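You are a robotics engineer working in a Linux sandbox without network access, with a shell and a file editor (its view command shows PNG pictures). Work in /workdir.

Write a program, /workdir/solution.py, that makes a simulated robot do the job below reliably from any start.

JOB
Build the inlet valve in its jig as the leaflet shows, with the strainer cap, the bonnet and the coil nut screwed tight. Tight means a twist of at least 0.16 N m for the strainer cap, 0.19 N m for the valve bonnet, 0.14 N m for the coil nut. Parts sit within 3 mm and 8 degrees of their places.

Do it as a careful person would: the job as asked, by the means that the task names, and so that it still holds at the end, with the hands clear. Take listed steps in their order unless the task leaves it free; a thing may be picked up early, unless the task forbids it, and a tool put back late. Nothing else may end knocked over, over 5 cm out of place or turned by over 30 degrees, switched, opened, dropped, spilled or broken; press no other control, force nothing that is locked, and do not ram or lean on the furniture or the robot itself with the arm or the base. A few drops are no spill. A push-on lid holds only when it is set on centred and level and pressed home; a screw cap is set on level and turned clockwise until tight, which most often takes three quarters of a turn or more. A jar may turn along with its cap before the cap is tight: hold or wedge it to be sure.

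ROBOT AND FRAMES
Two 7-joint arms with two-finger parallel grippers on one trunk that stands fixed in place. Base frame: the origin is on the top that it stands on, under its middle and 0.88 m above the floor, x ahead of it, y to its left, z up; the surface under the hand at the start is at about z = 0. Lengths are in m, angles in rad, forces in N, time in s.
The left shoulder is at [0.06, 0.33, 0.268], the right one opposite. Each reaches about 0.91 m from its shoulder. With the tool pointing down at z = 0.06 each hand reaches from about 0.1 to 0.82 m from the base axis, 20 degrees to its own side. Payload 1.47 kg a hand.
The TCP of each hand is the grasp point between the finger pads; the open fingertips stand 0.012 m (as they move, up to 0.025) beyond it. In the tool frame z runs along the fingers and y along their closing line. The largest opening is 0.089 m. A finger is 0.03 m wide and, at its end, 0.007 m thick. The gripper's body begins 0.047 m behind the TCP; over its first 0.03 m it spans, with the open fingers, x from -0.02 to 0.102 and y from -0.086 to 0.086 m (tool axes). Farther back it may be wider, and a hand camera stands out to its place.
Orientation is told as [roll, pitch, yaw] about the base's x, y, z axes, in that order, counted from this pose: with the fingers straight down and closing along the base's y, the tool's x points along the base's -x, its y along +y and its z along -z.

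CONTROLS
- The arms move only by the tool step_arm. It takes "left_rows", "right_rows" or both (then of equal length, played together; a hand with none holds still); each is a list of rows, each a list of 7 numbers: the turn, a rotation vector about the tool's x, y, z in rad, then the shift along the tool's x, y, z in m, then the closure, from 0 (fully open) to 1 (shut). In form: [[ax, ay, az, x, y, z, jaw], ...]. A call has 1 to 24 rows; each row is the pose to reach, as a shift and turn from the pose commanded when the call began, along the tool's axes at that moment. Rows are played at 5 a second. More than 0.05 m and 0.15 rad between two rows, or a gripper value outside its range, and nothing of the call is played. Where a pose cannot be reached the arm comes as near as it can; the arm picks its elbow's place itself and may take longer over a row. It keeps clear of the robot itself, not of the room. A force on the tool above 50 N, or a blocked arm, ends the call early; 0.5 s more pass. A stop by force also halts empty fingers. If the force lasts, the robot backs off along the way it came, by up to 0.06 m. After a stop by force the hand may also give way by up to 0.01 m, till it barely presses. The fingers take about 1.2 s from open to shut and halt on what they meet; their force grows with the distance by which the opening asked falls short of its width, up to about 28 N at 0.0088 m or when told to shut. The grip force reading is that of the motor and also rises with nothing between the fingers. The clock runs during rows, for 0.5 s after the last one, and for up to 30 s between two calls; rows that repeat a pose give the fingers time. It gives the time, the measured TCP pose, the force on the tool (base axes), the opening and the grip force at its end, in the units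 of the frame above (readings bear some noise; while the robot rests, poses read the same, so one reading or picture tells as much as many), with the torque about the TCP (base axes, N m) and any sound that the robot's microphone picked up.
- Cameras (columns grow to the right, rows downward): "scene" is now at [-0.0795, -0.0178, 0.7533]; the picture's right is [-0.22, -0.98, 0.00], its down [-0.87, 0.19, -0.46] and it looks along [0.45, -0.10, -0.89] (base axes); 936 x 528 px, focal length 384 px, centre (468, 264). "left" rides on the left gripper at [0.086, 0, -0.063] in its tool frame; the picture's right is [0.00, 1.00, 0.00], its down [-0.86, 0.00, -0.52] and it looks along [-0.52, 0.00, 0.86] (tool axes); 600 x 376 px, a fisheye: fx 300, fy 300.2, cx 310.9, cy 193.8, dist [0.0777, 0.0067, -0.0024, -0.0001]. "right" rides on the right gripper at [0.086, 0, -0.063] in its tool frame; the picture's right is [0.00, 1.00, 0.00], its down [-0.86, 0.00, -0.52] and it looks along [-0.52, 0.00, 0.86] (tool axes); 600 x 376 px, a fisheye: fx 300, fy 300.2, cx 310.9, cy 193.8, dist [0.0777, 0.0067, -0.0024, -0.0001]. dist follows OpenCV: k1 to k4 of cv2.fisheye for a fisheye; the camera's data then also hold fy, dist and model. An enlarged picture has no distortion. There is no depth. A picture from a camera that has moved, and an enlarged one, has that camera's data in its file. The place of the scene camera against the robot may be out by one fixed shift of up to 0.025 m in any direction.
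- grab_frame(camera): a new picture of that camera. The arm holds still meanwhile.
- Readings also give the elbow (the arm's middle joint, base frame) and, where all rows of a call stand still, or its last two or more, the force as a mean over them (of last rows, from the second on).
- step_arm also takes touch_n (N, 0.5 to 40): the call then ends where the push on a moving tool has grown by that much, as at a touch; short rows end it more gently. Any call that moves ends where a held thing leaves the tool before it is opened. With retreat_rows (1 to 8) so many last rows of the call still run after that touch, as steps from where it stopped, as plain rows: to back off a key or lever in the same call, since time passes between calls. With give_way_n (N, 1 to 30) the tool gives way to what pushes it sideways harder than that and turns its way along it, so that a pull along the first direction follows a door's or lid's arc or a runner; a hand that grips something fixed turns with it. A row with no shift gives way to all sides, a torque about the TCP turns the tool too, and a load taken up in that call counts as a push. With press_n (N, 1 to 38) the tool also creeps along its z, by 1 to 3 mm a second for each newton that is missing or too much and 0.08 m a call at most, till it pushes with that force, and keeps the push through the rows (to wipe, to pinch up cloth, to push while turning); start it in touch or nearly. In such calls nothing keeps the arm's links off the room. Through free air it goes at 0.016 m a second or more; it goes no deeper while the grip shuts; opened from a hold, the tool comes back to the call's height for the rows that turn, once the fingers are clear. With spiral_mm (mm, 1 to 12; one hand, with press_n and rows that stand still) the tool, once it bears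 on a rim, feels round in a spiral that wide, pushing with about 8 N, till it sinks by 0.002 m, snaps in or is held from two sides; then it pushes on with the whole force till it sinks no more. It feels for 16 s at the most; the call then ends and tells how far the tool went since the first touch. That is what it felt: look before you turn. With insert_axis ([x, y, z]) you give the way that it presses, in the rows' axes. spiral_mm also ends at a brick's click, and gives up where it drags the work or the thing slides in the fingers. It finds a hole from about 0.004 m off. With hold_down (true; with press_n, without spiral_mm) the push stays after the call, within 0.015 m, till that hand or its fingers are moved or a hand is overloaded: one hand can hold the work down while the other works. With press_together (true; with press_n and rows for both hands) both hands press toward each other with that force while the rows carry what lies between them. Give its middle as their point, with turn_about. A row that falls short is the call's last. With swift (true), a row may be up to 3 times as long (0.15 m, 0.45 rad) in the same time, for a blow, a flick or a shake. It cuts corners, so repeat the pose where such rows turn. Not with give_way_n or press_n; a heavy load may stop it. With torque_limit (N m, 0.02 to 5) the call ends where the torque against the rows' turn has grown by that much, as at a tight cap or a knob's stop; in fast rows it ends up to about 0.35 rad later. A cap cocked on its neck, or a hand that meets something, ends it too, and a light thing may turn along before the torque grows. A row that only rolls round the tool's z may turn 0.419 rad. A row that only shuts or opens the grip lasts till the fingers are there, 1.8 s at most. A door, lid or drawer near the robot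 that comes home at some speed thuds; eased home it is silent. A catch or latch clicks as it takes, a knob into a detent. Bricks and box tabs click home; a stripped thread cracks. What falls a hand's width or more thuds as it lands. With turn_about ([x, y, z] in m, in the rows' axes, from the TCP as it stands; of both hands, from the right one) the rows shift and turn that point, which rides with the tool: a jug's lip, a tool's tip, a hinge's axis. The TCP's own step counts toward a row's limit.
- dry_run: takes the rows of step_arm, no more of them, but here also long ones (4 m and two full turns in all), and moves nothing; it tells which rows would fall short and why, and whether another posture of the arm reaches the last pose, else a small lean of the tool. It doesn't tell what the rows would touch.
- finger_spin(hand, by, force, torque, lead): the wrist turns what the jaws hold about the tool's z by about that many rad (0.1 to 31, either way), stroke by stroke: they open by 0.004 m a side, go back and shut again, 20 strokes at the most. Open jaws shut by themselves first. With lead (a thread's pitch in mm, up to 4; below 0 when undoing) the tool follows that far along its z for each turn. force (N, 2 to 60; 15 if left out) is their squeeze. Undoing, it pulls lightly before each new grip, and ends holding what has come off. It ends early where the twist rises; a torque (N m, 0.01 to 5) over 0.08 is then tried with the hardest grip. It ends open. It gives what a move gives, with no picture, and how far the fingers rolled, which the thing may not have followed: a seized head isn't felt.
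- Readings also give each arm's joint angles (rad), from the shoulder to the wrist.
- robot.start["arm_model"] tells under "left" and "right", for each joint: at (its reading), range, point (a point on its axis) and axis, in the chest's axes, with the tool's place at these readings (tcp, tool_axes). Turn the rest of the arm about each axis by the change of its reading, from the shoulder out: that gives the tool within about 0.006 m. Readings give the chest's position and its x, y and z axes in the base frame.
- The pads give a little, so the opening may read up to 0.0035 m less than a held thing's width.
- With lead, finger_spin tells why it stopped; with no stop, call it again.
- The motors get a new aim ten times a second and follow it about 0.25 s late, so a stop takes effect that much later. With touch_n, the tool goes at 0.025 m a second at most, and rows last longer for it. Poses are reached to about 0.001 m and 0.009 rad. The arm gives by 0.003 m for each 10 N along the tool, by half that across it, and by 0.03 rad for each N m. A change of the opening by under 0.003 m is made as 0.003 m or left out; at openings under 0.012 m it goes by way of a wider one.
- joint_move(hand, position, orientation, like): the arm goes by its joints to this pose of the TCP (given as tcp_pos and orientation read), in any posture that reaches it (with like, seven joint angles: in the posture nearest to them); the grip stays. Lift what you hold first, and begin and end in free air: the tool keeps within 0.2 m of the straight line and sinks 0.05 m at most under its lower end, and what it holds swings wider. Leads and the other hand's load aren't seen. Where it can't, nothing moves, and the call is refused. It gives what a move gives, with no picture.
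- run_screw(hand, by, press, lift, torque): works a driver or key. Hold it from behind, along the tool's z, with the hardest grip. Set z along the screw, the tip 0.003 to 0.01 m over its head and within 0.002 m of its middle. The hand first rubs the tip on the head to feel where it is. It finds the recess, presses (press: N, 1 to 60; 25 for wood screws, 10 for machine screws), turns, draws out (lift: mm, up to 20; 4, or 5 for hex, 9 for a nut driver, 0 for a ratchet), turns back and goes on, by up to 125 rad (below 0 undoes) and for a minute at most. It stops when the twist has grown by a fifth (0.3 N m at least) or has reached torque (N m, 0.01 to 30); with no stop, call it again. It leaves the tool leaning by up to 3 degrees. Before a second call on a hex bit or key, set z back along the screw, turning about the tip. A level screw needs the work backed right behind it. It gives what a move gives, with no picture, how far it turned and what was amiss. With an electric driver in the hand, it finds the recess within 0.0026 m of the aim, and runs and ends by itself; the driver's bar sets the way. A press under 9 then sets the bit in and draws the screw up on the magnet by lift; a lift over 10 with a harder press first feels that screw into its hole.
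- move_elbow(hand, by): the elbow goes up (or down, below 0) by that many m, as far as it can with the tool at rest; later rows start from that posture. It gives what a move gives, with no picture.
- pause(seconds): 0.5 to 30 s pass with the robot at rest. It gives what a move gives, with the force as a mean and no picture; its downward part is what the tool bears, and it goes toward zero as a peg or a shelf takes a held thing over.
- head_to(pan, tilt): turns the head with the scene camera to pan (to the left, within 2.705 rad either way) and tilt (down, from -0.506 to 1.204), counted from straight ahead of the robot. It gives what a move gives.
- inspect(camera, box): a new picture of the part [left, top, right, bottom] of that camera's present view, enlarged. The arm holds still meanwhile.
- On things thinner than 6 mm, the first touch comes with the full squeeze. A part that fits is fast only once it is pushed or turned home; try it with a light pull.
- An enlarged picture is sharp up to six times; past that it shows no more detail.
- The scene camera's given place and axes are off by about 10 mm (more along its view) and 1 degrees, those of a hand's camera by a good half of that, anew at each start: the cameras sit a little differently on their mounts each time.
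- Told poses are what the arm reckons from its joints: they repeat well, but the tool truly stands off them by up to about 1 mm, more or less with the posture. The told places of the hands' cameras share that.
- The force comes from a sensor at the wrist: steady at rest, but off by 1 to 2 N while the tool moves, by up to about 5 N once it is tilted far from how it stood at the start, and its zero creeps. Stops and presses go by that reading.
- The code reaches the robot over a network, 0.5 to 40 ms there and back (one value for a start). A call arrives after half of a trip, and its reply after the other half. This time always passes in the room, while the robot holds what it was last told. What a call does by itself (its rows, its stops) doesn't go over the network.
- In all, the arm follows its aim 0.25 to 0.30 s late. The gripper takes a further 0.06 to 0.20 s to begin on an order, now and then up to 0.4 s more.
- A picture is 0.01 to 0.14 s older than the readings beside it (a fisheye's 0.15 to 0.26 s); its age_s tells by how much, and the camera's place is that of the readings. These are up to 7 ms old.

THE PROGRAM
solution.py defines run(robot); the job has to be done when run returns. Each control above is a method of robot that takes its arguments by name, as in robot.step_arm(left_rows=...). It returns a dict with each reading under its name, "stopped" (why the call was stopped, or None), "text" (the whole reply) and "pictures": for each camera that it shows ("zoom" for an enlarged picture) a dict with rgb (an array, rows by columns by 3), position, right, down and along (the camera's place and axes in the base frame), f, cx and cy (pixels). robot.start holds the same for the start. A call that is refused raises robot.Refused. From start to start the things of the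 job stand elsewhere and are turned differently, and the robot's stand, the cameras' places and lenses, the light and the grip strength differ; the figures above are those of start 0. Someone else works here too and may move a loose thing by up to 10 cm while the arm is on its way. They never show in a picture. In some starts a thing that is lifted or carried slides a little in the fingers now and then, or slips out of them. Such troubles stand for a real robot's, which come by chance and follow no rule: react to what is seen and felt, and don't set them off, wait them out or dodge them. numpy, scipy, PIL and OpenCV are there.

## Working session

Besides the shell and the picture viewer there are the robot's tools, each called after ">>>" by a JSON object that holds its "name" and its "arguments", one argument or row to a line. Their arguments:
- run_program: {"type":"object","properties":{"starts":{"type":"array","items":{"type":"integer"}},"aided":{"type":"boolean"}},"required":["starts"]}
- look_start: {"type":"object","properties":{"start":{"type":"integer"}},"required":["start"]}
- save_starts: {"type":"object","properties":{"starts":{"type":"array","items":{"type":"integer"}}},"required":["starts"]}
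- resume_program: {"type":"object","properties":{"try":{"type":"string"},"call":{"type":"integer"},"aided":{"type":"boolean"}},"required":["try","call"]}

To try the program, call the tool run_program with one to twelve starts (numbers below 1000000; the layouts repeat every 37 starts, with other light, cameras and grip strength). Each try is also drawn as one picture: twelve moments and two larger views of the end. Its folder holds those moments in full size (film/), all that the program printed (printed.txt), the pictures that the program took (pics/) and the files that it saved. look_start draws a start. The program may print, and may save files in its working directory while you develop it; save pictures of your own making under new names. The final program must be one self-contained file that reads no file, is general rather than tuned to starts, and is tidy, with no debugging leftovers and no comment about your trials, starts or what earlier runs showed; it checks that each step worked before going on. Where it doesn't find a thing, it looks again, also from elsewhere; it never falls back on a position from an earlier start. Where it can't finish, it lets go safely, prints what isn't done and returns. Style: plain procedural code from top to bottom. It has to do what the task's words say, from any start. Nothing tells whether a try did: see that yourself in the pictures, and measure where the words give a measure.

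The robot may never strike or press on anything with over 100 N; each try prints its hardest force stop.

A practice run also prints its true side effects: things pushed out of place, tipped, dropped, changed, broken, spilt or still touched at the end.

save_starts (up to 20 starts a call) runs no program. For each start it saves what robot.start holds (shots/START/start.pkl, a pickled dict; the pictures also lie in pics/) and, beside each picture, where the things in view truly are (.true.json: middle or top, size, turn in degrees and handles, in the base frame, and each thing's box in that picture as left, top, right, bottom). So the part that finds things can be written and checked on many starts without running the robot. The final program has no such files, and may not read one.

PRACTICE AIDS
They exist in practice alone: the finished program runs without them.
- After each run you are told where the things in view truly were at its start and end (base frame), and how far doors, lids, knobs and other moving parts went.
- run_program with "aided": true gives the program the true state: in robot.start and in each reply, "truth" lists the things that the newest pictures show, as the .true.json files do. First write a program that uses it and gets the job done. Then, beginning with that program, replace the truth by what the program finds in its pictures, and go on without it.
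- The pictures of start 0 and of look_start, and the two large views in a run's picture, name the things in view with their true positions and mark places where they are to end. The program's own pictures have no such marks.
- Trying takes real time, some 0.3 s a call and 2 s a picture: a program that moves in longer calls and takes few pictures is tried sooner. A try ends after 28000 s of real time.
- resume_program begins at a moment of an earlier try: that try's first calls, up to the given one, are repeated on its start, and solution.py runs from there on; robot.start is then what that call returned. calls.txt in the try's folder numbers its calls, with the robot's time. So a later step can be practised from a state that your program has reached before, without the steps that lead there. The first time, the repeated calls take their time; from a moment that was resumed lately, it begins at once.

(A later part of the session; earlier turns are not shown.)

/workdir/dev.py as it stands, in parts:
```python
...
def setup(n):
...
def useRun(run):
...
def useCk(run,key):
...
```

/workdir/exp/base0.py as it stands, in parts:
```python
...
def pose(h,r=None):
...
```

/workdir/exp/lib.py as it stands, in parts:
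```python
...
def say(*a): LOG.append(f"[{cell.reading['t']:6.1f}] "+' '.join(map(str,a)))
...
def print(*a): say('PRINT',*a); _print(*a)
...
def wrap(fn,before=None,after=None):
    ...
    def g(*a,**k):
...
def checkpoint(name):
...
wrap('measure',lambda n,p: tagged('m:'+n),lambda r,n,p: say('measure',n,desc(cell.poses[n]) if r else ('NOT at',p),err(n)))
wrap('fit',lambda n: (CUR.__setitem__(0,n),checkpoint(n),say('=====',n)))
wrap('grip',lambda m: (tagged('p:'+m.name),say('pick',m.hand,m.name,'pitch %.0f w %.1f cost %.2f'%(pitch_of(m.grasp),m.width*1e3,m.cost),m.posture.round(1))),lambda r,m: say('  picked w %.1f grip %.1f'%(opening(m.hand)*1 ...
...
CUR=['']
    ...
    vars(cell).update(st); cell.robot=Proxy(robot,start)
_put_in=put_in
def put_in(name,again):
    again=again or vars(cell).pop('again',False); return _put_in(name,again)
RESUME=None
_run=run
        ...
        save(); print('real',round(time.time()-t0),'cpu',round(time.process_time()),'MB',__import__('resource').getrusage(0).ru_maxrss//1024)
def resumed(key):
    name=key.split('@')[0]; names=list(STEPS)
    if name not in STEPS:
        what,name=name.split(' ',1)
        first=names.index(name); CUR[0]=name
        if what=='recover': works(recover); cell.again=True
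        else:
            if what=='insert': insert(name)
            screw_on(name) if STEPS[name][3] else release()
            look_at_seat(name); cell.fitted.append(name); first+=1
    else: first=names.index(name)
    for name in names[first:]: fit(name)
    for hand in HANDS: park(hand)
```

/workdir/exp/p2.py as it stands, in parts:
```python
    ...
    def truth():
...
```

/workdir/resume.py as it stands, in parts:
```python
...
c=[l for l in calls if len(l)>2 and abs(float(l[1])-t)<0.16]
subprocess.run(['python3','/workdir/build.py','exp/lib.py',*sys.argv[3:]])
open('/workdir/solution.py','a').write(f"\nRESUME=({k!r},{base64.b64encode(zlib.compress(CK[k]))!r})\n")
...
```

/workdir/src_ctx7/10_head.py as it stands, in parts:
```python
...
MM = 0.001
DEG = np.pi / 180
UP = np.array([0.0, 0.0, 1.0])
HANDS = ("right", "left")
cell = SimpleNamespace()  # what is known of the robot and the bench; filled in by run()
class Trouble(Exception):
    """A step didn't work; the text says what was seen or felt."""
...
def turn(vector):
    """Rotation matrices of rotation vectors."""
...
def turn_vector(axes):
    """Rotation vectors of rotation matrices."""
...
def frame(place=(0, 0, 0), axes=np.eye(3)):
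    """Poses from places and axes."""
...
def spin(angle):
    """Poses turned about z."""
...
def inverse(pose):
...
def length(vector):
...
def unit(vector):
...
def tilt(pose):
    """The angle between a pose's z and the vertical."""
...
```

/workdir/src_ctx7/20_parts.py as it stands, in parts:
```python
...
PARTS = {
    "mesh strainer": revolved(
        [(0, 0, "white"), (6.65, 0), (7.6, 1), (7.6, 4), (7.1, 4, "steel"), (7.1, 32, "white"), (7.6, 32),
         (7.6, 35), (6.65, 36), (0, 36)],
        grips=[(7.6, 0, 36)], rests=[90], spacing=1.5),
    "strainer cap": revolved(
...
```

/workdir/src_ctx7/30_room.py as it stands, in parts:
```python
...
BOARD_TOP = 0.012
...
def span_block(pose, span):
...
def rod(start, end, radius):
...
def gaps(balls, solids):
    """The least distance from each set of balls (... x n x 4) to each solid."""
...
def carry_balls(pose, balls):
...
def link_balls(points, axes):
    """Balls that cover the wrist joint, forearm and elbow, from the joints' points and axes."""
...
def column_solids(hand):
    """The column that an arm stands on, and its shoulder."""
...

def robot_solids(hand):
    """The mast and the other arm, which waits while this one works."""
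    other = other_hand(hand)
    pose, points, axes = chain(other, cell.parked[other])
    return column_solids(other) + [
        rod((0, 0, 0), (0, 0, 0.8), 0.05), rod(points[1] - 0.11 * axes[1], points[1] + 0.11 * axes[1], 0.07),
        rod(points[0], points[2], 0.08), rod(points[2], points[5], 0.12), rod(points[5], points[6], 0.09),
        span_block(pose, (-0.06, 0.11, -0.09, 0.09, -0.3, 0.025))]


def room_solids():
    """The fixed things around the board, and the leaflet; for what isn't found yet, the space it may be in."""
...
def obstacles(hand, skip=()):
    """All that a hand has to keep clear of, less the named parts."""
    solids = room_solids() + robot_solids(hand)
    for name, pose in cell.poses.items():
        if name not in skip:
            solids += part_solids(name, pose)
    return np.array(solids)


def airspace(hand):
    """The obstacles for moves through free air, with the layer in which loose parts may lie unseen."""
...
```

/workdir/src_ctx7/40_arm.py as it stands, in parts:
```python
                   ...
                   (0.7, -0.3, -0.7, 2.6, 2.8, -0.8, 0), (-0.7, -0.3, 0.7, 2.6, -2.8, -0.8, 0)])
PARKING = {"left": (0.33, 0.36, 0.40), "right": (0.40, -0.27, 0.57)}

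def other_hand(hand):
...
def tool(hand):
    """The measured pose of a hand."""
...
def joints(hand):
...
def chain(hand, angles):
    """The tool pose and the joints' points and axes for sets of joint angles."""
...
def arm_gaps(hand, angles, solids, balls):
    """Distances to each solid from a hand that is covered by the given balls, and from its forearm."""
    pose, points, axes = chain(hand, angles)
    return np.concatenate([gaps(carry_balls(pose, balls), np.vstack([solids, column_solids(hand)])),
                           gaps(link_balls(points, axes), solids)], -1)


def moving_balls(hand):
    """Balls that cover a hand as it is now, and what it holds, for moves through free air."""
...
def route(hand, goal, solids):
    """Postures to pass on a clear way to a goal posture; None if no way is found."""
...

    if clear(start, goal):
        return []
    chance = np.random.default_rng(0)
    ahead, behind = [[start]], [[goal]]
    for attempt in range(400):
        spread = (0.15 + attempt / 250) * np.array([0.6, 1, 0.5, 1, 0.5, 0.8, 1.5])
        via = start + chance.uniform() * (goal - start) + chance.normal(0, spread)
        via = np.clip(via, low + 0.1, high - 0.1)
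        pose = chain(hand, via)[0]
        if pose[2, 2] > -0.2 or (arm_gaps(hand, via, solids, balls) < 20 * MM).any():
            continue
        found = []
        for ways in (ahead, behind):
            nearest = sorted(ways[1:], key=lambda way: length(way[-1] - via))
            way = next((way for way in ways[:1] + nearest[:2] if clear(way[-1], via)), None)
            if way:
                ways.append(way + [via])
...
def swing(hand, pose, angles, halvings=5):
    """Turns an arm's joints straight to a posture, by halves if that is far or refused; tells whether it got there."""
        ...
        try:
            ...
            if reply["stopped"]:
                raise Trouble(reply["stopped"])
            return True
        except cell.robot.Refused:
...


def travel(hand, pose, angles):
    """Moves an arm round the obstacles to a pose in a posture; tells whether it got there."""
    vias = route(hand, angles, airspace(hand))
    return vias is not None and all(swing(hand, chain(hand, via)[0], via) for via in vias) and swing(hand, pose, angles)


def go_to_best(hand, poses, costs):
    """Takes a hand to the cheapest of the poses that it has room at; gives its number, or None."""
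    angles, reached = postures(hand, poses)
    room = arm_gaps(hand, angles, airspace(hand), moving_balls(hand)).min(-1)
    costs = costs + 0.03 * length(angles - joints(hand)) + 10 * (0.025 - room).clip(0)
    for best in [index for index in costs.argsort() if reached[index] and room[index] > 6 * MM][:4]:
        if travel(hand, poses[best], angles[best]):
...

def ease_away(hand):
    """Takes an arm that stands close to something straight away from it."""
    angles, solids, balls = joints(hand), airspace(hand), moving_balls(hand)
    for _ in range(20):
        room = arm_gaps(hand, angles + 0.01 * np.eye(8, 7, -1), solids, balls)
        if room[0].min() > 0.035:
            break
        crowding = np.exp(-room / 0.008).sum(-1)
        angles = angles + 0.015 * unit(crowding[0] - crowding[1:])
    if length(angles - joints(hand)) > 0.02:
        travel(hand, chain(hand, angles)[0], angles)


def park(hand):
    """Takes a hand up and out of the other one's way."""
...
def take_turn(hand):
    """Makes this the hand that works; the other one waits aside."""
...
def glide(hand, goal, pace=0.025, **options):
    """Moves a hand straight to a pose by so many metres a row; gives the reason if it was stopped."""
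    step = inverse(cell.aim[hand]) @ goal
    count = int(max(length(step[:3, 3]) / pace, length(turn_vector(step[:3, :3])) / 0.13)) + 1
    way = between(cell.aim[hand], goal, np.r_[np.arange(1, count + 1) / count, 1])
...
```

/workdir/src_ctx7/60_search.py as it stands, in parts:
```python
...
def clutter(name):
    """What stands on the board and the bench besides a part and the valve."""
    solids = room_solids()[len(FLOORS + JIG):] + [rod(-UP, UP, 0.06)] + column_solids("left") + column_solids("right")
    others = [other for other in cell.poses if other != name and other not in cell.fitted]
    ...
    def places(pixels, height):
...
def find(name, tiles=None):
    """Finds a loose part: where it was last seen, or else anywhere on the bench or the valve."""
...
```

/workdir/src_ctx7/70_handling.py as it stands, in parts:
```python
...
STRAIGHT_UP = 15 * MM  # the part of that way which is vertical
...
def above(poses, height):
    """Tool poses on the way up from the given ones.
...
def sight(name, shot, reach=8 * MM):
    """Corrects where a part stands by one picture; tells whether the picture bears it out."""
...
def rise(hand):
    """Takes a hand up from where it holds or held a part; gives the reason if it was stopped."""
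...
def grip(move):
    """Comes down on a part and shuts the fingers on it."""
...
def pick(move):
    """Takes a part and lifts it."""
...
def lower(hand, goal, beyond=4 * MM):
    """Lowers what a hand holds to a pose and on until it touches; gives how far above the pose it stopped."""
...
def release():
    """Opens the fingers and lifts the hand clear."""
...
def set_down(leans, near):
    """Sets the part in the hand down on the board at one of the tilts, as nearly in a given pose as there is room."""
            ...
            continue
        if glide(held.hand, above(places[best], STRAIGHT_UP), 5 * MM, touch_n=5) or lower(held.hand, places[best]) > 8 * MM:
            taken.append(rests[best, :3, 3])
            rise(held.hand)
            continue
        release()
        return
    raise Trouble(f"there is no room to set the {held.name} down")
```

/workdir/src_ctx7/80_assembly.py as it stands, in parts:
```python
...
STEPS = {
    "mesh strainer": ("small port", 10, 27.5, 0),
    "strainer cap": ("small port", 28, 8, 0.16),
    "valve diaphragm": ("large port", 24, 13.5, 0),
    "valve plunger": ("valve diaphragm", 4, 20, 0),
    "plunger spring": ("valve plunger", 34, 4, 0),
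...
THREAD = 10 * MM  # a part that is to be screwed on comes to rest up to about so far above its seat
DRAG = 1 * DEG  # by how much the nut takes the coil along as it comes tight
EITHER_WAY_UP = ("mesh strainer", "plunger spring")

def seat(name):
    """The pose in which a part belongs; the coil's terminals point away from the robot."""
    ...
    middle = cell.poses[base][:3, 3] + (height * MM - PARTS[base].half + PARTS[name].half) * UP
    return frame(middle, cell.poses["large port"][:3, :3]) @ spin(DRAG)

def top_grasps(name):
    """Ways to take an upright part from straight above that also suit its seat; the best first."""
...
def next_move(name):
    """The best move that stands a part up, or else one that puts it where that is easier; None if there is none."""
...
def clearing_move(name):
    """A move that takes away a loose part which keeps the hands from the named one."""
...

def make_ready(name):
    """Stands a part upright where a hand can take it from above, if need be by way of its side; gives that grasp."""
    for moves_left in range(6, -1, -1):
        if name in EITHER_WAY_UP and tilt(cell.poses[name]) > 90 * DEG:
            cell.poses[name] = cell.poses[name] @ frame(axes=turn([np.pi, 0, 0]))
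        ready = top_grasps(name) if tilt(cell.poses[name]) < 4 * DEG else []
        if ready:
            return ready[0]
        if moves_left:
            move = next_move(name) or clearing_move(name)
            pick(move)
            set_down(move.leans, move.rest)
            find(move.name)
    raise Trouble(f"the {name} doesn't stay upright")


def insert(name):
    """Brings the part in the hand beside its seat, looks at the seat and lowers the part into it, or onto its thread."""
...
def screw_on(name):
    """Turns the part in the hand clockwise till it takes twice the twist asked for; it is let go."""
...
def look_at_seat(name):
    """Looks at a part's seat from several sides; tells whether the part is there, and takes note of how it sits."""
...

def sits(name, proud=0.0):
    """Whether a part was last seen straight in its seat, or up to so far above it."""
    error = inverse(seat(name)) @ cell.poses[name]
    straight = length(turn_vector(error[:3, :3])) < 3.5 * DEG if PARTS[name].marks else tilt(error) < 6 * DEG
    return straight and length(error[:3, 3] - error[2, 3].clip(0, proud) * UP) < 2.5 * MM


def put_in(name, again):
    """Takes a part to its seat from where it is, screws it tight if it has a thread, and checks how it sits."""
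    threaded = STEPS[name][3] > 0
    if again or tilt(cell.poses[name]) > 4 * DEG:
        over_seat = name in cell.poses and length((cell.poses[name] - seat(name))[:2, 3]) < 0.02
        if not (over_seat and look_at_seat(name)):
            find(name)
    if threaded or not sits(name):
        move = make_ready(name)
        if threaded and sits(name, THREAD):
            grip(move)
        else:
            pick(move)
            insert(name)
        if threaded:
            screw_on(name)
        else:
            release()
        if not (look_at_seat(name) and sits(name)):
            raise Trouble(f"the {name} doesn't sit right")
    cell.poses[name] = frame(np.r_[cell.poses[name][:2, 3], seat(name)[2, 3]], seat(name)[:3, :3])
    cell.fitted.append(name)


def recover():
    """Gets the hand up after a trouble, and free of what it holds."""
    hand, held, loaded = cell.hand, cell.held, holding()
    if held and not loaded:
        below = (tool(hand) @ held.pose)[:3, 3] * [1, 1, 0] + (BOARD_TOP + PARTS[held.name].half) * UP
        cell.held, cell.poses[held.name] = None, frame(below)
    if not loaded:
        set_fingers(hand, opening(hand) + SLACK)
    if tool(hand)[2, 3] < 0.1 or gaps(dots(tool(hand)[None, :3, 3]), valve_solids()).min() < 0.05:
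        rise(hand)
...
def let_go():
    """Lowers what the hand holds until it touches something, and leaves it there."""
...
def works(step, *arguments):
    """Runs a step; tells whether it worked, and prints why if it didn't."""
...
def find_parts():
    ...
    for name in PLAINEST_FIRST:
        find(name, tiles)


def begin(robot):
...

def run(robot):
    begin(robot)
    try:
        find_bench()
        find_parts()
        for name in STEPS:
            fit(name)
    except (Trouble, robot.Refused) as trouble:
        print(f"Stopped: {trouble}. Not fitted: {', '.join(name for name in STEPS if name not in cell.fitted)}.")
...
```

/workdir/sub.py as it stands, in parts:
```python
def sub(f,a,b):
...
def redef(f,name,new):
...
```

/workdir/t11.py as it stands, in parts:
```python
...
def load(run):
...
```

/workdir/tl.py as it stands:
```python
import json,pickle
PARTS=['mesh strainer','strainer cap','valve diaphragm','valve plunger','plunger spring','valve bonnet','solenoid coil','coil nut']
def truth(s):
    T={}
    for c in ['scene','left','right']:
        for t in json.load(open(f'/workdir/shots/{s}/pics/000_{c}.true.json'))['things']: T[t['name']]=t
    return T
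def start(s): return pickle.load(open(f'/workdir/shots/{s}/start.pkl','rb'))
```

```bash
cd /workdir && cat > t44.py <<'E'
import pickle,glob,numpy as np
from types import SimpleNamespace
w=lambda a:(a+180)%360-180
for d in sorted(glob.glob('runs/028*')+glob.glob('runs/03[1-5]*')):
    try: S=pickle.load(open(d+'/shots.pkl','rb'))
    except: continue
    c='solenoid coil'; out=[]
    for s in S:
        if s.tag=='p:'+c and c in s.poses and c in s.truth and s.poses[c][2,2]>0.99:
            P=s.poses[c]; out.append(f"before glance {w(np.degrees(np.arctan2(P[1,0],P[0,0]))-90-s.truth[c]['yaw']):5.1f}")
        if s.tag=='i:'+c and s.held and c in s.truth:
            P=s.tool@s.held.pose; out.append(f"held {w(np.degrees(np.arctan2(P[1,0],P[0,0]))-90-s.truth[c]['yaw']):5.1f} (in hand {np.degrees(np.arctan2(s.held.pose[1,0],s.held.pose[0,0])):.0f})")
    print(d[5:],' | '.join(o for i,o in enumerate(out) if i==0 or o[:4]!=out[i-1][:4] or o[0]=='b'))
E
python3 t44.py
```

```text
028_start1110 before glance  -0.8 | held  -0.3 (in hand -23)
028_start1111 before glance  -0.8 | before glance  -0.7 | held  -0.4 (in hand 179)
028_start1113 before glance  -0.0 | held  -0.8 (in hand -21)
028_start1114 before glance  -0.5 | held   0.6 (in hand -167)
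028_start1116 
028_start1118 before glance  -0.7 | held  -2.2 (in hand 20)
028_start1119 before glance   0.3 | held   0.1 (in hand -25)
028_start1121 before glance   0.4 | held   0.0 (in hand 176)
031_start1116 before glance  -0.4 | before glance   0.3 | held  -0.3 (in hand -158)
031_start1117 
031_start1124 before glance  -0.3 | held   0.6 (in hand 145)
031_start1126 before glance  -0.0 | held   3.5 (in hand -172)
031_start1130 before glance  -0.6 | held   0.7 (in hand 29)
031_start1133 
031_start1141 before glance   0.5 | before glance   0.4 | held   0.3 (in hand -176)
031_start1145 
032_start1117 before glance   0.6 | held  -0.1 (in hand 35)
032_start1127 before glance  -0.8 | before glance  -0.6 | before glance  -0.6 | before glance  -1.1 | held  -0.1 (in hand 21)
032_start1133 before glance   0.0 | held   0.5 (in hand 29)
032_start1134 before glance   0.3 | held  -0.0 (in hand 159)
032_start1135 before glance  -0.5 | held   0.2 (in hand -152)
032_start1138 before glance  -0.0 | before glance  -0.4 | held   0.4 (in hand 10)
032_start1139 before glance  -0.9 | before glance  -0.2 | held  -0.1 (in hand 158)
032_start1145 before glance  -0.3 | before glance   0.5 | held  -0.0 (in hand 8)
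033_start1138 
034_start1112 before glance   0.0 | before glance   0.3 | held   0.1 (in hand 8) | before glance   0.0 | before glance  -0.8 | held  -0.1 (in hand 1)
034_start1115 
034_start1122 before glance  -1.5 | before glance  -0.9 | held   0.2 (in hand 14)
034_start1123 
034_start1129 before glance   0.4 | held  -0.1 (in hand 15) | before glance  -0.4 | held  -0.2 (in hand 154)
034_start1131 
034_start1132 before glance   1.6 | held  -0.1 (in hand 29) | before glance  -0.1 | held  -2.3 (in hand -156)
034_start1140 before glance   0.4 | before glance   0.0 | held  -6.9 (in hand -152) | before glance  -0.3 | held   0.3 (in hand -165) | before glance   0.3 | held  -0.9 (in hand -18)
035_start1131 before glance  -0.9 | held  -0.4 (in hand -8)
```

```bash
cd /workdir && cat > t45.py <<'E'
from dev import *
c='solenoid coil'; yaw=lambda P: np.degrees(np.arctan2(P[1,0],P[0,0]))
for run in ('034_start1140','031_start1126','028_start1118','034_start1132','032_start1135'):
    S,T=useRun(run)
    for s in S:
        if s.tag=='p:'+c and c in s.poses and s.poses[c][2,2]>0.99:
            cell.poses=dict(s.poses); cell.fitted=s.fitted; a=yaw(cell.poses[c]); r=sight(c,s)
            print(run,s.t,r,'yaw',round(a,1),'->',round(yaw(cell.poses[c]),1),'truth',s.truth[c]['yaw']+90)
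E
python3 t45.py; grep -A12 "===== solenoid" runs/032_start1135/log.txt | cut -c1-200
```

```text
034_start1140 1135.4 True yaw -73.6 -> -74.0 truth -74.0
034_start1140 1182.5 True yaw 174.0 -> 174.1 truth 174.0
034_start1140 1242.5 True yaw 7.7 -> 8.0 truth 8.0
034_start1140 1307.3 True yaw 7.3 -> 7.0 truth 7.0
031_start1126 1103.8 True yaw 172.0 -> 172.5 truth 172.0
028_start1118 1093.8 True yaw -166.7 -> -166.1 truth 194.0
034_start1132 1746.5 True yaw 161.6 -> 160.4 truth 160.0
034_start1132 1923.9 True yaw 155.9 -> 156.4 truth 156.0
032_start1135 947.8 True yaw 118.5 -> 118.8 truth 119.0
[ 934.3] ===== solenoid coil
[ 934.3] pick left solenoid coil pitch 0 w 42.0 cost 0.28 [ 1.1  1.  -0.   0.9  0.   1.3  0.5]
[ 947.8]   sight solenoid coil True moved [0.0481 0.0633 0.    ] truth [ 351. -299.   30.] tilt 0
[ 957.1]   picked w 42.0 grip 27.4 held [ 0.4753  0.     21.8363] F [-0.1, 0.1, -1.0]
[ 962.0]   sight valve bonnet True moved [ 0.2789 -0.0143 -0.    ] truth [ 265. -149.   76.] tilt 0
[ 963.3]   in hand dx 0.3 dz -0.3 swing -0.0 score 1.03 1.04 
[ 975.1]     step_arm {'touch_n': 3} -> stopped in row 10 (left hand): TOUCH  xyz [ 265.  -149.   102.6] F [-0.5, 0.3, -0.2] T [-0.01, -0.06, 0.0] w 41.5
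[ 975.1]   lowered, above goal by 0.3
[ 975.1]   release pitch -0 (264.7,-149.2,80.8) tilt 0.1 az 2
[ 987.5]   seated? d [-0.6 -0.3 -0.1] tilt 0.2 yaw 3.2 score 1.03 truth [ 268. -149.   80.] tilt 0 -86.0
[ 987.5] ===== coil nut
[ 987.5] pick left coil nut pitch 0 w 28.0 cost 0.02 [ 1.1  0.5 -0.   1.7  0.   1.   0.7]
[ 995.0]   sight coil nut True moved [-0.2572 -0.2688  0.    ] truth [ 347. -185.   19.] tilt 0
```

```bash
cd /workdir && cat > t46.py <<'E'
from dev import *
useCk('035_start1131','coil nut')
J=pickle.load(open('runs/035_start1131/jm.pkl','rb'))
R=[]
for t,h,q0,l,q1 in J:
    q=np.array(l); T,P,A=chain(h,q); g=gaps(link_balls(P,A),column_solids(h)); R.append((g.min(),t,h,q.round(2),q1 is None))
for r in sorted(R,key=lambda r:r[0])[:14]: print(r)
Q=np.array([j[3] for j in J if j[4] is not None]); print(Q.min(0),Q.max(0)); print(np.percentile(Q,[3,97],axis=0))
E
python3 t46.py
```

```text
(np.float64(-0.022413510084152224), 1026.3, 'right', array([-0.34, -1.92,  0.67,  3.06,  1.23,  2.01, -0.06]), True)
(np.float64(-0.01063850820064545), 55.7, 'right', array([ 0.45, -0.85, -0.08,  3.05,  0.61,  0.82, -1.58]), False)
(np.float64(-0.001252367019653318), 1026.3, 'right', array([-0.36, -1.67,  0.5 ,  3.06,  0.95,  1.82,  0.04]), True)
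(np.float64(0.003950119763612744), 1073.7, 'right', array([ 0.44, -1.45, -0.7 ,  3.06,  0.18,  1.13,  2.13]), False)
(np.float64(0.0075714856386184665), 1065.0, 'right', array([-0.42, -0.88, -0.02,  3.08,  0.1 ,  1.23,  0.31]), False)
(np.float64(0.0076800554990768405), 1021.6, 'right', array([-0.42, -0.88, -0.02,  3.08,  0.1 ,  1.23,  0.32]), False)
(np.float64(0.010906261205673215), 1026.3, 'right', array([-0.38, -1.4 ,  0.33,  3.07,  0.67,  1.62,  0.13]), False)
(np.float64(0.011969783157110211), 999.5, 'right', array([ 0.1 , -0.86,  0.01,  3.07, -0.08,  1.23, -0.25]), False)
(np.float64(0.012452178448438642), 109.5, 'right', array([ 0.63, -0.79,  0.21,  3.06, -0.29,  0.88,  2.01]), False)
(np.float64(0.013480906188488004), 1079.3, 'right', array([ 0.8 , -1.04,  0.43,  3.06,  0.07,  1.29, -0.26]), False)
(np.float64(0.015280571579933164), 1047.6, 'right', array([ 0.31, -0.91,  0.02,  3.05, -0.12,  1.28, -0.41]), False)
(np.float64(0.015569773316383359), 91.9, 'right', array([ 0.31, -0.91,  0.02,  3.05, -0.12,  1.27, -0.41]), False)
(np.float64(0.016886954009532926), 228.6, 'right', array([ 0.76, -0.91, -0.  ,  3.05, -0.  ,  1.  ,  1.16]), False)
(np.float64(0.018213380873203275), 104.4, 'right', array([-0.07, -0.82,  0.  ,  3.05, -0.02,  1.21, -0.06]), False)
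[-1.3223 -1.6187 -1.4182  0.8004 -0.8933  0.0535 -2.88  ] [1.6742 1.0527 0.5319 3.0777 1.6204 2.9006 2.9679]
[[-0.416  -1.104  -0.5332  1.1953 -0.5278  0.4844 -2.4562]
 [ 1.2841  0.8514  0.2537  3.0591  0.6114  2.0159  2.8202]]
```

```bash
cd /workdir && cat > ed1.py <<'E'
from sub import *
redef('30','column_solids','''
def body_solids():
    """The mast, the columns that the arms stand on and the shoulders, with the room that the robot keeps from them."""
    solids = [rod((0, 0, 0), (0, 0, 0.8), 0.06)]
    for hand in HANDS:
        shoulder = np.add(cell.robot.start["arm_model"][hand]["point"][0], cell.robot.start["chest position"])
        solids += [rod(shoulder * [1, 1, 0], shoulder, 0.083), rod(shoulder - 0.07 * UP, shoulder + 0.06 * UP, 0.08)]
    return solids
''')
redef('30','robot_solids','''
def waiting_arm_solids(hand):
    """An arm that waits while the other one works."""
    pose, points, axes = chain(hand, cell.parked[hand])
    return [rod(points[1] - 0.11 * axes[1], points[1] + 0.11 * axes[1], 0.07), rod(points[0], points[2], 0.08),
            rod(points[2], points[5], 0.12), rod(points[5], points[6], 0.09),
            span_block(pose, (-0.06, 0.11, -0.09, 0.09, -0.3, 0.025))]
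''')
sub('30','room_solids() + robot_solids(hand)','room_solids() + body_solids() + waiting_arm_solids(other_hand(hand))')
sub('60',' + [rod(-UP, UP, 0.06)] + column_solids("left") + column_solids("right")',' + body_solids()')
sub('40','''    return np.concatenate([gaps(carry_balls(pose, balls), np.vstack([solids, column_solids(hand)])),
                           gaps(link_balls(points, axes), solids)], -1)''','''    return np.concatenate([gaps(carry_balls(pose, balls), solids), gaps(link_balls(points, axes), solids)], -1)''')
sub('40','PARKING = ','''EASY = np.array([(-3, -1.0, -1.2, 0.6, -1.5, 0.2, -2.9), (3, 1.3, 1.2, 2.95, 1.5, 2.4, 2.9)])  # unstrained joint angles
PARKING = ''')
sub('40','''        via = np.clip(via, low + 0.1, high - 0.1)
''','''        via = via.clip(np.min([EASY[0], start, goal], 0) - attempt / 400, np.max([EASY[1], start, goal], 0) + attempt / 400)
        via = via.clip(low + 0.1, high - 0.1)
''')
sub('40','''                raise Trouble(reply["stopped"])
            return True''','''                raise Trouble(reply["stopped"])
            return np.abs(angles - joints(hand)).max() < 0.5''')
redef('40','ease_away','''
def ease_away(hand):
    """Takes an arm that stands close to something straight away from it."""
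    angles, solids, balls = joints(hand), airspace(hand), moving_balls(hand)
    for _ in range(20):
        room = arm_gaps(hand, angles + 0.01 * np.eye(8, 7, -1), solids, balls)
        if room[0].min() > 0.035:
            break
        crowding = np.exp(-room / 0.008).sum(-1)
        angles = angles + 0.015 * unit(crowding[0] - crowding[1:])
    if length(angles - joints(hand)) > 0.02:
        swing(hand, chain(hand, angles)[0], angles)
''')
redef('40','travel','''
def travel(hand, pose, angles):
    """Moves an arm round the obstacles to a pose in a posture; tells whether it got there."""
    for again in (False, True):
        if again:
            ease_away(hand)
        vias = route(hand, angles, airspace(hand))
        if vias is not None and all(swing(hand, chain(hand, via)[0], via) for via in vias) and swing(hand, pose, angles):
            return True
    return False
''')
sub('40','''    costs = costs + 0.03 * length(angles - joints(hand)) + 10 * (0.025 - room).clip(0)
''','''    costs = costs + 0.03 * length(angles - joints(hand)) + 2 * length(angles - angles.clip(*EASY))
    costs = costs + 10 * (0.025 - room).clip(0)
''')
# ease_away is defined before travel
s=open('src/40_arm.py').read(); a=s.index('def ease_away'); b=s.index('def park'); blk=s[a:b]; s=s[:a]+s[b:]; i=s.index('def travel'); open('src/40_arm.py','w').write(s[:i]+blk+s[i:])

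sub('70','''        if glide(held.hand, above(places[best], STRAIGHT_UP), 5 * MM, touch_n=5) or lower(held.hand, places[best]) > 8 * MM:
            taken.append(rests[best, :3, 3])
            rise(held.hand)
            continue
        release()
        return
''','''        early = glide(held.hand, above(places[best], STRAIGHT_UP), 5 * MM, touch_n=5) or lower(held.hand, places[best]) > 8 * MM
        if taken or not early:  # an early touch at two spots means that the part hangs lower than it seems
            release()
            return
        taken.append(rests[best, :3, 3])
        rise(held.hand)
''')

sub('80','''DRAG = 1 * DEG  # by how much the nut takes the coil along as it comes tight
''','''TURNED = 4.5 * DEG  # from here on the coil is turned back to how it belongs
''')
sub('80','''[:3, :3]) @ spin(DRAG)''','''[:3, :3])''')
redef('80','make_ready','''
def make_ready(name):
    """Stands a part upright on the board where a hand can take it from above, if need be by way of its side."""
    for moves_left in range(6, -1, -1):
        if name in EITHER_WAY_UP and tilt(cell.poses[name]) > 90 * DEG:
            cell.poses[name] = cell.poses[name] @ frame(axes=turn([np.pi, 0, 0]))
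        standing = tilt(cell.poses[name]) < 4 * DEG and cell.poses[name][2, 3] - PARTS[name].half < BOARD_TOP + 5 * MM
        if standing and top_grasps(name):
            return
        if moves_left:
            move = next_move(name) or clearing_move(name)
            pick(move)
            set_down(move.leans, move.rest)
            find(move.name)
    raise Trouble(f"the {name} doesn't stay upright")
''')
s=open('src/80_assembly.py').read(); a=s.index('def sits'); b=s.index('def recover')
s=s[:a]+'''def sits(name, proud=0.0):
    """Whether a part was last seen upright in its seat, or up to so far above it."""
    error = inverse(seat(name)) @ cell.poses[name]
    return tilt(error) < 6 * DEG and length(error[:3, 3] - error[2, 3].clip(0, proud) * UP) < 2.5 * MM


def turned_by(name):
    """The angle by which an upright part was last seen turned from how it belongs; none for a plain one."""
    return turn_vector((inverse(seat(name)) @ cell.poses[name])[:3, :3])[2] if PARTS[name].marks else 0.0


def accept(name):
    """Looks at a part in its seat and counts it as fitted if it sits right; tells whether it does."""
    if look_at_seat(name) and sits(name) and abs(turned_by(name)) < TURNED:
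        cell.poses[name] = frame(np.r_[cell.poses[name][:2, 3], seat(name)[2, 3]], seat(name)[:3, :3])
        cell.fitted.append(name)
    return name in cell.fitted


def locate(name):
    """Finds a part: in its seat if it was last over that, or else wherever it is."""
    over_seat = name in cell.poses and length((cell.poses[name] - seat(name))[:2, 3]) < 0.02
    if not (over_seat and look_at_seat(name)):
        find(name)


def best_top_grasp(name):
    for move in top_grasps(name):
        return move
    raise Trouble(f"there is no room to take the {name} from above")


def put_in(name, again):
    """Takes a part to its seat from where it is, screws it tight if it has a thread, and checks how it sits.

    After a trouble it first looks at the loose part that went in last, and leaves off if that has been upset.
    """
    threaded, last = STEPS[name][3] > 0, cell.fitted[-1]
    if not sits(name, THREAD * threaded):
        make_ready(name)
        if again and last in STEPS and not STEPS[last][3] and not accept(cell.fitted.pop()):
            return
        pick(best_top_grasp(name))
        insert(name)
    elif threaded or abs(turned_by(name)) >= TURNED:
        angle = turned_by(name)
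        grip(best_top_grasp(name))
        glide(cell.hand, cell.aim[cell.hand] @ spin(angle))
    if threaded:
        screw_on(name)
    elif cell.held:
        release()
    if not accept(name):
        raise Trouble(f"the {name} doesn't sit right")


def check_coil():
    """Looks whether the nut has taken the coil along; if so, both are to be done again where they sit."""
    coil = "solenoid coil"
    cell.fitted.remove(coil)
    if works(look_at_seat, coil) and sits(coil) and abs(turned_by(coil)) >= TURNED:
        cell.fitted.remove("coil nut")
    else:
        cell.fitted.append(coil)


'''+s[b:]
open('src/80_assembly.py','w').write(s)
redef('80','fit','''
def unfitted():
    return [name for name in STEPS if name not in cell.fitted]


def build_valve():
    """Does the steps of the leaflet; after a trouble the hand is got free, and it goes on from where the parts are."""
    attempts = dict.fromkeys(STEPS, 0)
    while unfitted() and max(attempts.values()) < 10:
        name = unfitted()[0]
        again, attempts[name] = attempts[name] > 0, attempts[name] + 1
        may_have_moved = again or name not in cell.poses or tilt(cell.poses[name]) > 4 * DEG
        if may_have_moved and not any(works(locate, name) for _ in range(2)):
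            return
        if not works(put_in, name, again) and not any(works(recover) for _ in range(3)) and cell.held:
            let_go()
        if not unfitted():
            check_coil()
''')
sub('80','''        find(name, tiles)
''','''        works(find, name, tiles)
''')
redef('80','run','''
def run(robot):
    begin(robot)
    if works(find_bench) and works(find_parts):
        build_valve()
    works(park, cell.hand)
    print(f"Not done: {', '.join(unfitted())}." if unfitted() else "The valve is built.")
''')
# debug harness
sub('exp/lib.py',"wrap('fit',lambda n: (CUR.__setitem__(0,n),checkpoint(n),say('=====',n)))","wrap('put_in',lambda n,a: (CUR.__setitem__(0,n),checkpoint(n),say('=====' if not a else '--again',n)))")
s=open('exp/lib.py').read(); a=s.index('_put_in=put_in'); b=s.index('RESUME=None'); s=s[:a]+s[b:]
s=s[:s.index('def resumed')]+'''def resumed(key):
    name=key.split('@')[0]
    if name not in STEPS:
        what,name=name.split(' ',1); CUR[0]=name
        if what=='recover': works(recover); works(locate,name); works(put_in,name,True) or works(recover)
        else:
            if what=='insert': insert(name)
            screw_on(name) if STEPS[name][3] else release()
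            accept(name)
        if not unfitted(): check_coil()
    build_valve(); park(cell.hand); print(unfitted())
'''
open('exp/lib.py','w').write(s)
E
python3 ed1.py && grep -n "column_solids\|robot_solids" -r src t22.py t24.py dev.py; cat t22.py | head -40; ls shots | wc -l
```

```text
t24.py:12:    g=gaps(carry_balls(P,part_balls(part)),list(obstacles('right',[name]))+column_solids('right'))
from t18 import *
def show(name):
    t=time.time()
    try:
        m=next_move(name) or clearing_move(name); r=f"{m.name[-6:] if m.name!=name else str()} {m.hand} w{m.width*1e3:.0f} pitch {pitch_of(m.grasp):.0f} cost {m.cost:.2f} -> tilt {tilt(m.rest)/DEG:.0f} at {m.rest[:2,3].round(2)} q {m.posture.round(1)}"
    except Trouble as e: r='NONE'
    return r+' %.0fs'%(time.time()-t)
if __name__=='__main__':
  for n,name,x,y,lean,az in [(6,'valve bonnet',.198,-.306,113,-82),(7,'valve bonnet',.4055,-.33,113,-175),(7,'mesh strainer',.41,.148,90,58),(23,'mesh strainer',.415,.142,90,90),(23,'plunger spring',.2186,-.369,90,-78),(35,'plunger spring',.312,-.388,90,92),(31,'plunger spring',.25,-.373,90,90)]:
    T=scene(n); cell.poses[name]=rest(name,x,y,lean,az); print('L',n,name,show(name))
78
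```

```bash
cd /workdir && sed -i "s/+column_solids('right')//" t24.py && cat > t47.py <<'E'
from dev import *
import os
for n in sorted(int(x) for x in os.listdir('shots')):
    T=setup(n); cell.leaflet=None; cell.parked={h:joints(h) for h in HANDS}; cell.hand='left'
    t=time.time(); r=[]
    try:
        park('left'); a=len(cell.robot.log); ease_away('right'); take_turn('left')
        Q=np.array([q for h,q in cell.robot.log[a:]]); r=(len(Q),Q[:,1].min(),Q[:,3].max(),np.abs(Q[:,4]).max())
    except Trouble as e: r=e
    print(n,cell.robot.start['right_joint angles'] if not isinstance(r,tuple) else '',r,'%.1f'%(time.time()-t),end=' | ')
E
python3 t47.py | sed 's/np.float64//g'; cat t18.py | head -30
```

```text
0  (4, (-1.02), (2.6), (0.45)) 0.3 | 1  (2, (-0.59), (1.82), (0.33)) 0.0 | 2  (5, (-0.75), (2.03), (0.33)) 0.2 | 3  (3, (-0.66), (2.15), (0.45)) 0.1 | 4  (2, (-0.56), (1.77), (0.33)) 0.0 | 5  (5, (-0.75), (2.0), (0.33)) 0.2 | 6  (4, (-1.14), (2.58), (0.35)) 0.1 | 7  (3, (-0.81), (2.2), (0.36)) 0.0 | 8  (3, (-0.63), (2.29), (0.45)) 0.1 | 9  (4, (-0.97), (2.2), (0.33)) 0.1 | 10  (3, (-1.17), (2.57), (0.33)) 0.1 | 11  (4, (-0.88), (2.25), (0.49)) 0.1 | 12  (3, (-0.51), (1.77), (0.33)) 0.1 | 13  (3, (-1.05), (2.46), (0.33)) 0.1 | 14  (2, (-0.58), (1.82), (0.33)) 0.1 | 15  (3, (-0.48), (1.71), (0.33)) 0.1 | 16  (3, (-0.84), (2.34), (0.45)) 0.1 | 17  (5, (-0.75), (2.17), (0.28)) 0.2 | 18  (2, (-0.43), (1.69), (0.33)) 0.0 | 19  (5, (-0.61), (1.97), (0.42)) 0.1 | 20  (3, (-0.85), (2.42), (0.57)) 0.1 | 21  (3, (-0.87), (2.2), (0.44)) 0.1 | 22  (2, (-0.43), (1.68), (0.33)) 0.1 | 23  (4, (-0.32), (2.18), (0.33)) 0.1 | 24  (3, (-1.1), (2.52), (0.33)) 0.1 | 25  (4, (-1.08), (2.43), (0.33)) 0.1 | 26  (4, (-1.03), (2.28), (0.28)) 0.1 | 27  (2, (-0.37), (1.66), (0.33)) 0.0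 | 28  (3, (-0.85), (2.37), (0.46)) 0.1 | 29  (3, (-0.82), (2.21), (0.37)) 0.0 | 30  (4, (-1.08), (2.44), (0.33)) 0.1 | 31  (4, (-1.04), (2.34), (0.28)) 0.1 | 32  (4, (-0.75), (1.92), (0.33)) 0.1 | 33  (2, (-0.57), (1.79), (0.33)) 0.0 | 34  (4, (-1.13), (2.52), (0.34)) 0.1 | 35  (5, (-0.6), (1.91), (0.42)) 0.2 | 36  (4, (-1.2), (2.62), (0.37)) 0.2 | 1110  (4, (-0.91), (2.26), (0.51)) 0.1 | 1111  (3, (-0.81), (2.21), (0.36)) 0.1 | 1112  (4, (-1.09), (2.65), (0.46)) 0.1 | 1113  (2, (-0.57), (1.77), (0.33)) 0.1 | 1114  (3, (-0.81), (2.21), (0.36)) 0.1 | 1115  (4, (-1.15), (2.54), (0.33)) 0.1 | 1116  (2, (-0.59), (1.79), (0.33)) 0.1 | 1117  (4, (-1.02), (2.25), (0.28)) 0.1 | 1118  (3, (-0.71), (2.31), (0.5)) 0.1 | 1119  (4, (-1.02), (2.26), (0.28)) 0.1 | 1120  (4, (-1.11), (2.51), (0.33)) 0.1 | 1121  (3, (-0.61), (2.27), (0.46)) 0.1 | 1122  (3, (-0.82), (2.21), (0.36)) 0.1 | 1123  (4, (-1.02), (2.38), (0.33)) 0.1 | 1124  (3, (-0.89), (2.24), (0.46)) 0.1 | 1125  (2, (-0.57), (1.81), (0.33)) 0.0 | 1126  (5, (-0.7), (2.08), (0.38)) 0.2 | 1127  (4, (-1.01), (2.26), (0.28)) 0.1 | 1128  (3, (-0.8), (2.29), (0.52)) 0.1 | 1129  (4, (-1.11), (2.51), (0.33)) 0.1 | 1130  (3, (-1.03), (2.55), (0.46)) 0.1 | 1131  (4, (-1.01), (2.27), (0.33)) 0.1 | 1132  (5, (-0.38), (1.81), (0.42)) 0.1 | 1133  (1, (-0.15), (1.2), (0.33)) 0.0 | 1134  (4, (-1.08), (2.5), (0.33)) 0.1 | 1135  (3, (-1.09), (2.51), (0.33)) 0.1 | 1136  (3, (-1.08), (2.56), (0.39)) 0.0 | 1137  (3, (-0.73), (2.07), (0.6)) 0.1 | 1138  (3, (-0.95), (2.43), (0.4)) 0.1 | 1139  (2, (-0.58), (1.77), (0.33)) 0.0 | 1140  (4, (-0.96), (2.23), (0.35)) 0.1 | 1141  (3, (-0.81), (2.21), (0.36)) 0.1 | 1142  (3, (-0.94), (2.41), (0.41)) 0.1 | 1143  (4, (-1.12), (2.52), (0.33)) 0.1 | 1144  (2, (-0.61), (1.86), (0.33)) 0.1 | 1145  (5, (-0.81), (2.16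), (0.57)) 0.2 | 1146  (3, (-1.1), (2.54), (0.36)) 0.1 | 1147  (4, (-1.04), (2.37), (0.28)) 0.1 | 1148  (4, (-0.97), (2.23), (0.33)) 0.1 | 1149  (5, (-0.75), (2.02), (0.33)) 0.2 | 1150  (4, (-1.04), (2.37), (0.28)) 0.1 | from dev import *
def pitch_of(T): return np.arctan2(T[2,0],-T[2,2])/DEG
def rest(name,x,y,lean,az):
    P=along([x,y,0],polar(np.sin(lean*DEG),az*DEG,np.cos(lean*DEG)))
    return raised(P,ground(P[:3,3])+depth_below(PARTS[name],P))
def scene(n):
    T=setup(n); cell.fitted=list(PORTS); cell.poses.update({k:cell.board@VALVE@v for k,v in PORTS.items()}); return T
def why(name):
    P=cell.poses[name]; sol=obstacles('right',[name])
    tools,widths,costs=grasps(name,sol); print(name,P[:3,3],'grasps',len(tools))
    if not len(tools): return
    held=inverse(tools)@P; sc=settings(name,held,widths,upright_tilts(name))[1]; sl=settings(name,held,widths,PARTS[name].rests[:1])[1]
    key=np.c_[tools[:,:3,2],tools[:,:3,0],widths].round(2)+0.0; o=(costs+np.minimum(sc,5)).argsort(); o=o[np.unique(key[o],axis=0,return_index=True)[1]]
    for w in np.unique(widths):
      for sgn in (1,-1):
        k=[i for i in o if widths[i]==w and np.sign(tools[i,:3,1]@np.cross(UP,P[:3,2]))==sgn]; k.sort(key=lambda i:pitch_of(tools[i]))
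        if not k: continue
        s=f' w{w*1e3:.0f} s{sgn:+d} '
        for h in HANDS:
            solids=obstacles(h,[name]); r=arm_room(h,tools[k],w,solids)
            q,ok=postures(h,tools[k]); g=arm_gaps(h,q,solids,hand_balls(w+SLACK))
            print(s,h[0],' '.join(f"{pitch_of(tools[i]):.0f}{'U' if sc[i]<9 else 'L' if sl[i]<9 else '-'}:"+(f"{x*1e3:.0f}" if x>0.002 else 'ik' if not a else f"#{gg.argmin()%(len(solids)+2)}{'f' if gg.argmin()>len(solids)+1 else ''}") for i,x,a,gg in zip(k,r,ok,g)))
if __name__=='__main__':
    for n,name,x,y,lean,az in [(6,'valve bonnet',.198,-.306,113,-82),(7,'valve bonnet',.4055,-.33,113,4),(7,'mesh strainer',.41,.148,90,58),(23,'plunger spring',.2186,-.369,90,None),(35,'plunger spring',.312,-.388,90,None)]:
        T=scene(n)
        for r in pickle.load(open('fits.pkl','rb')):
            if int(r[0][9:])%37==n and r[1]==name: az=np.arctan2(r[2][1,2],r[2][0,2])/DEG; print('fit az',az,tilt(r[2])/DEG)
        cell.poses[name]=rest(name,x,y,lean,az); why(name)
```

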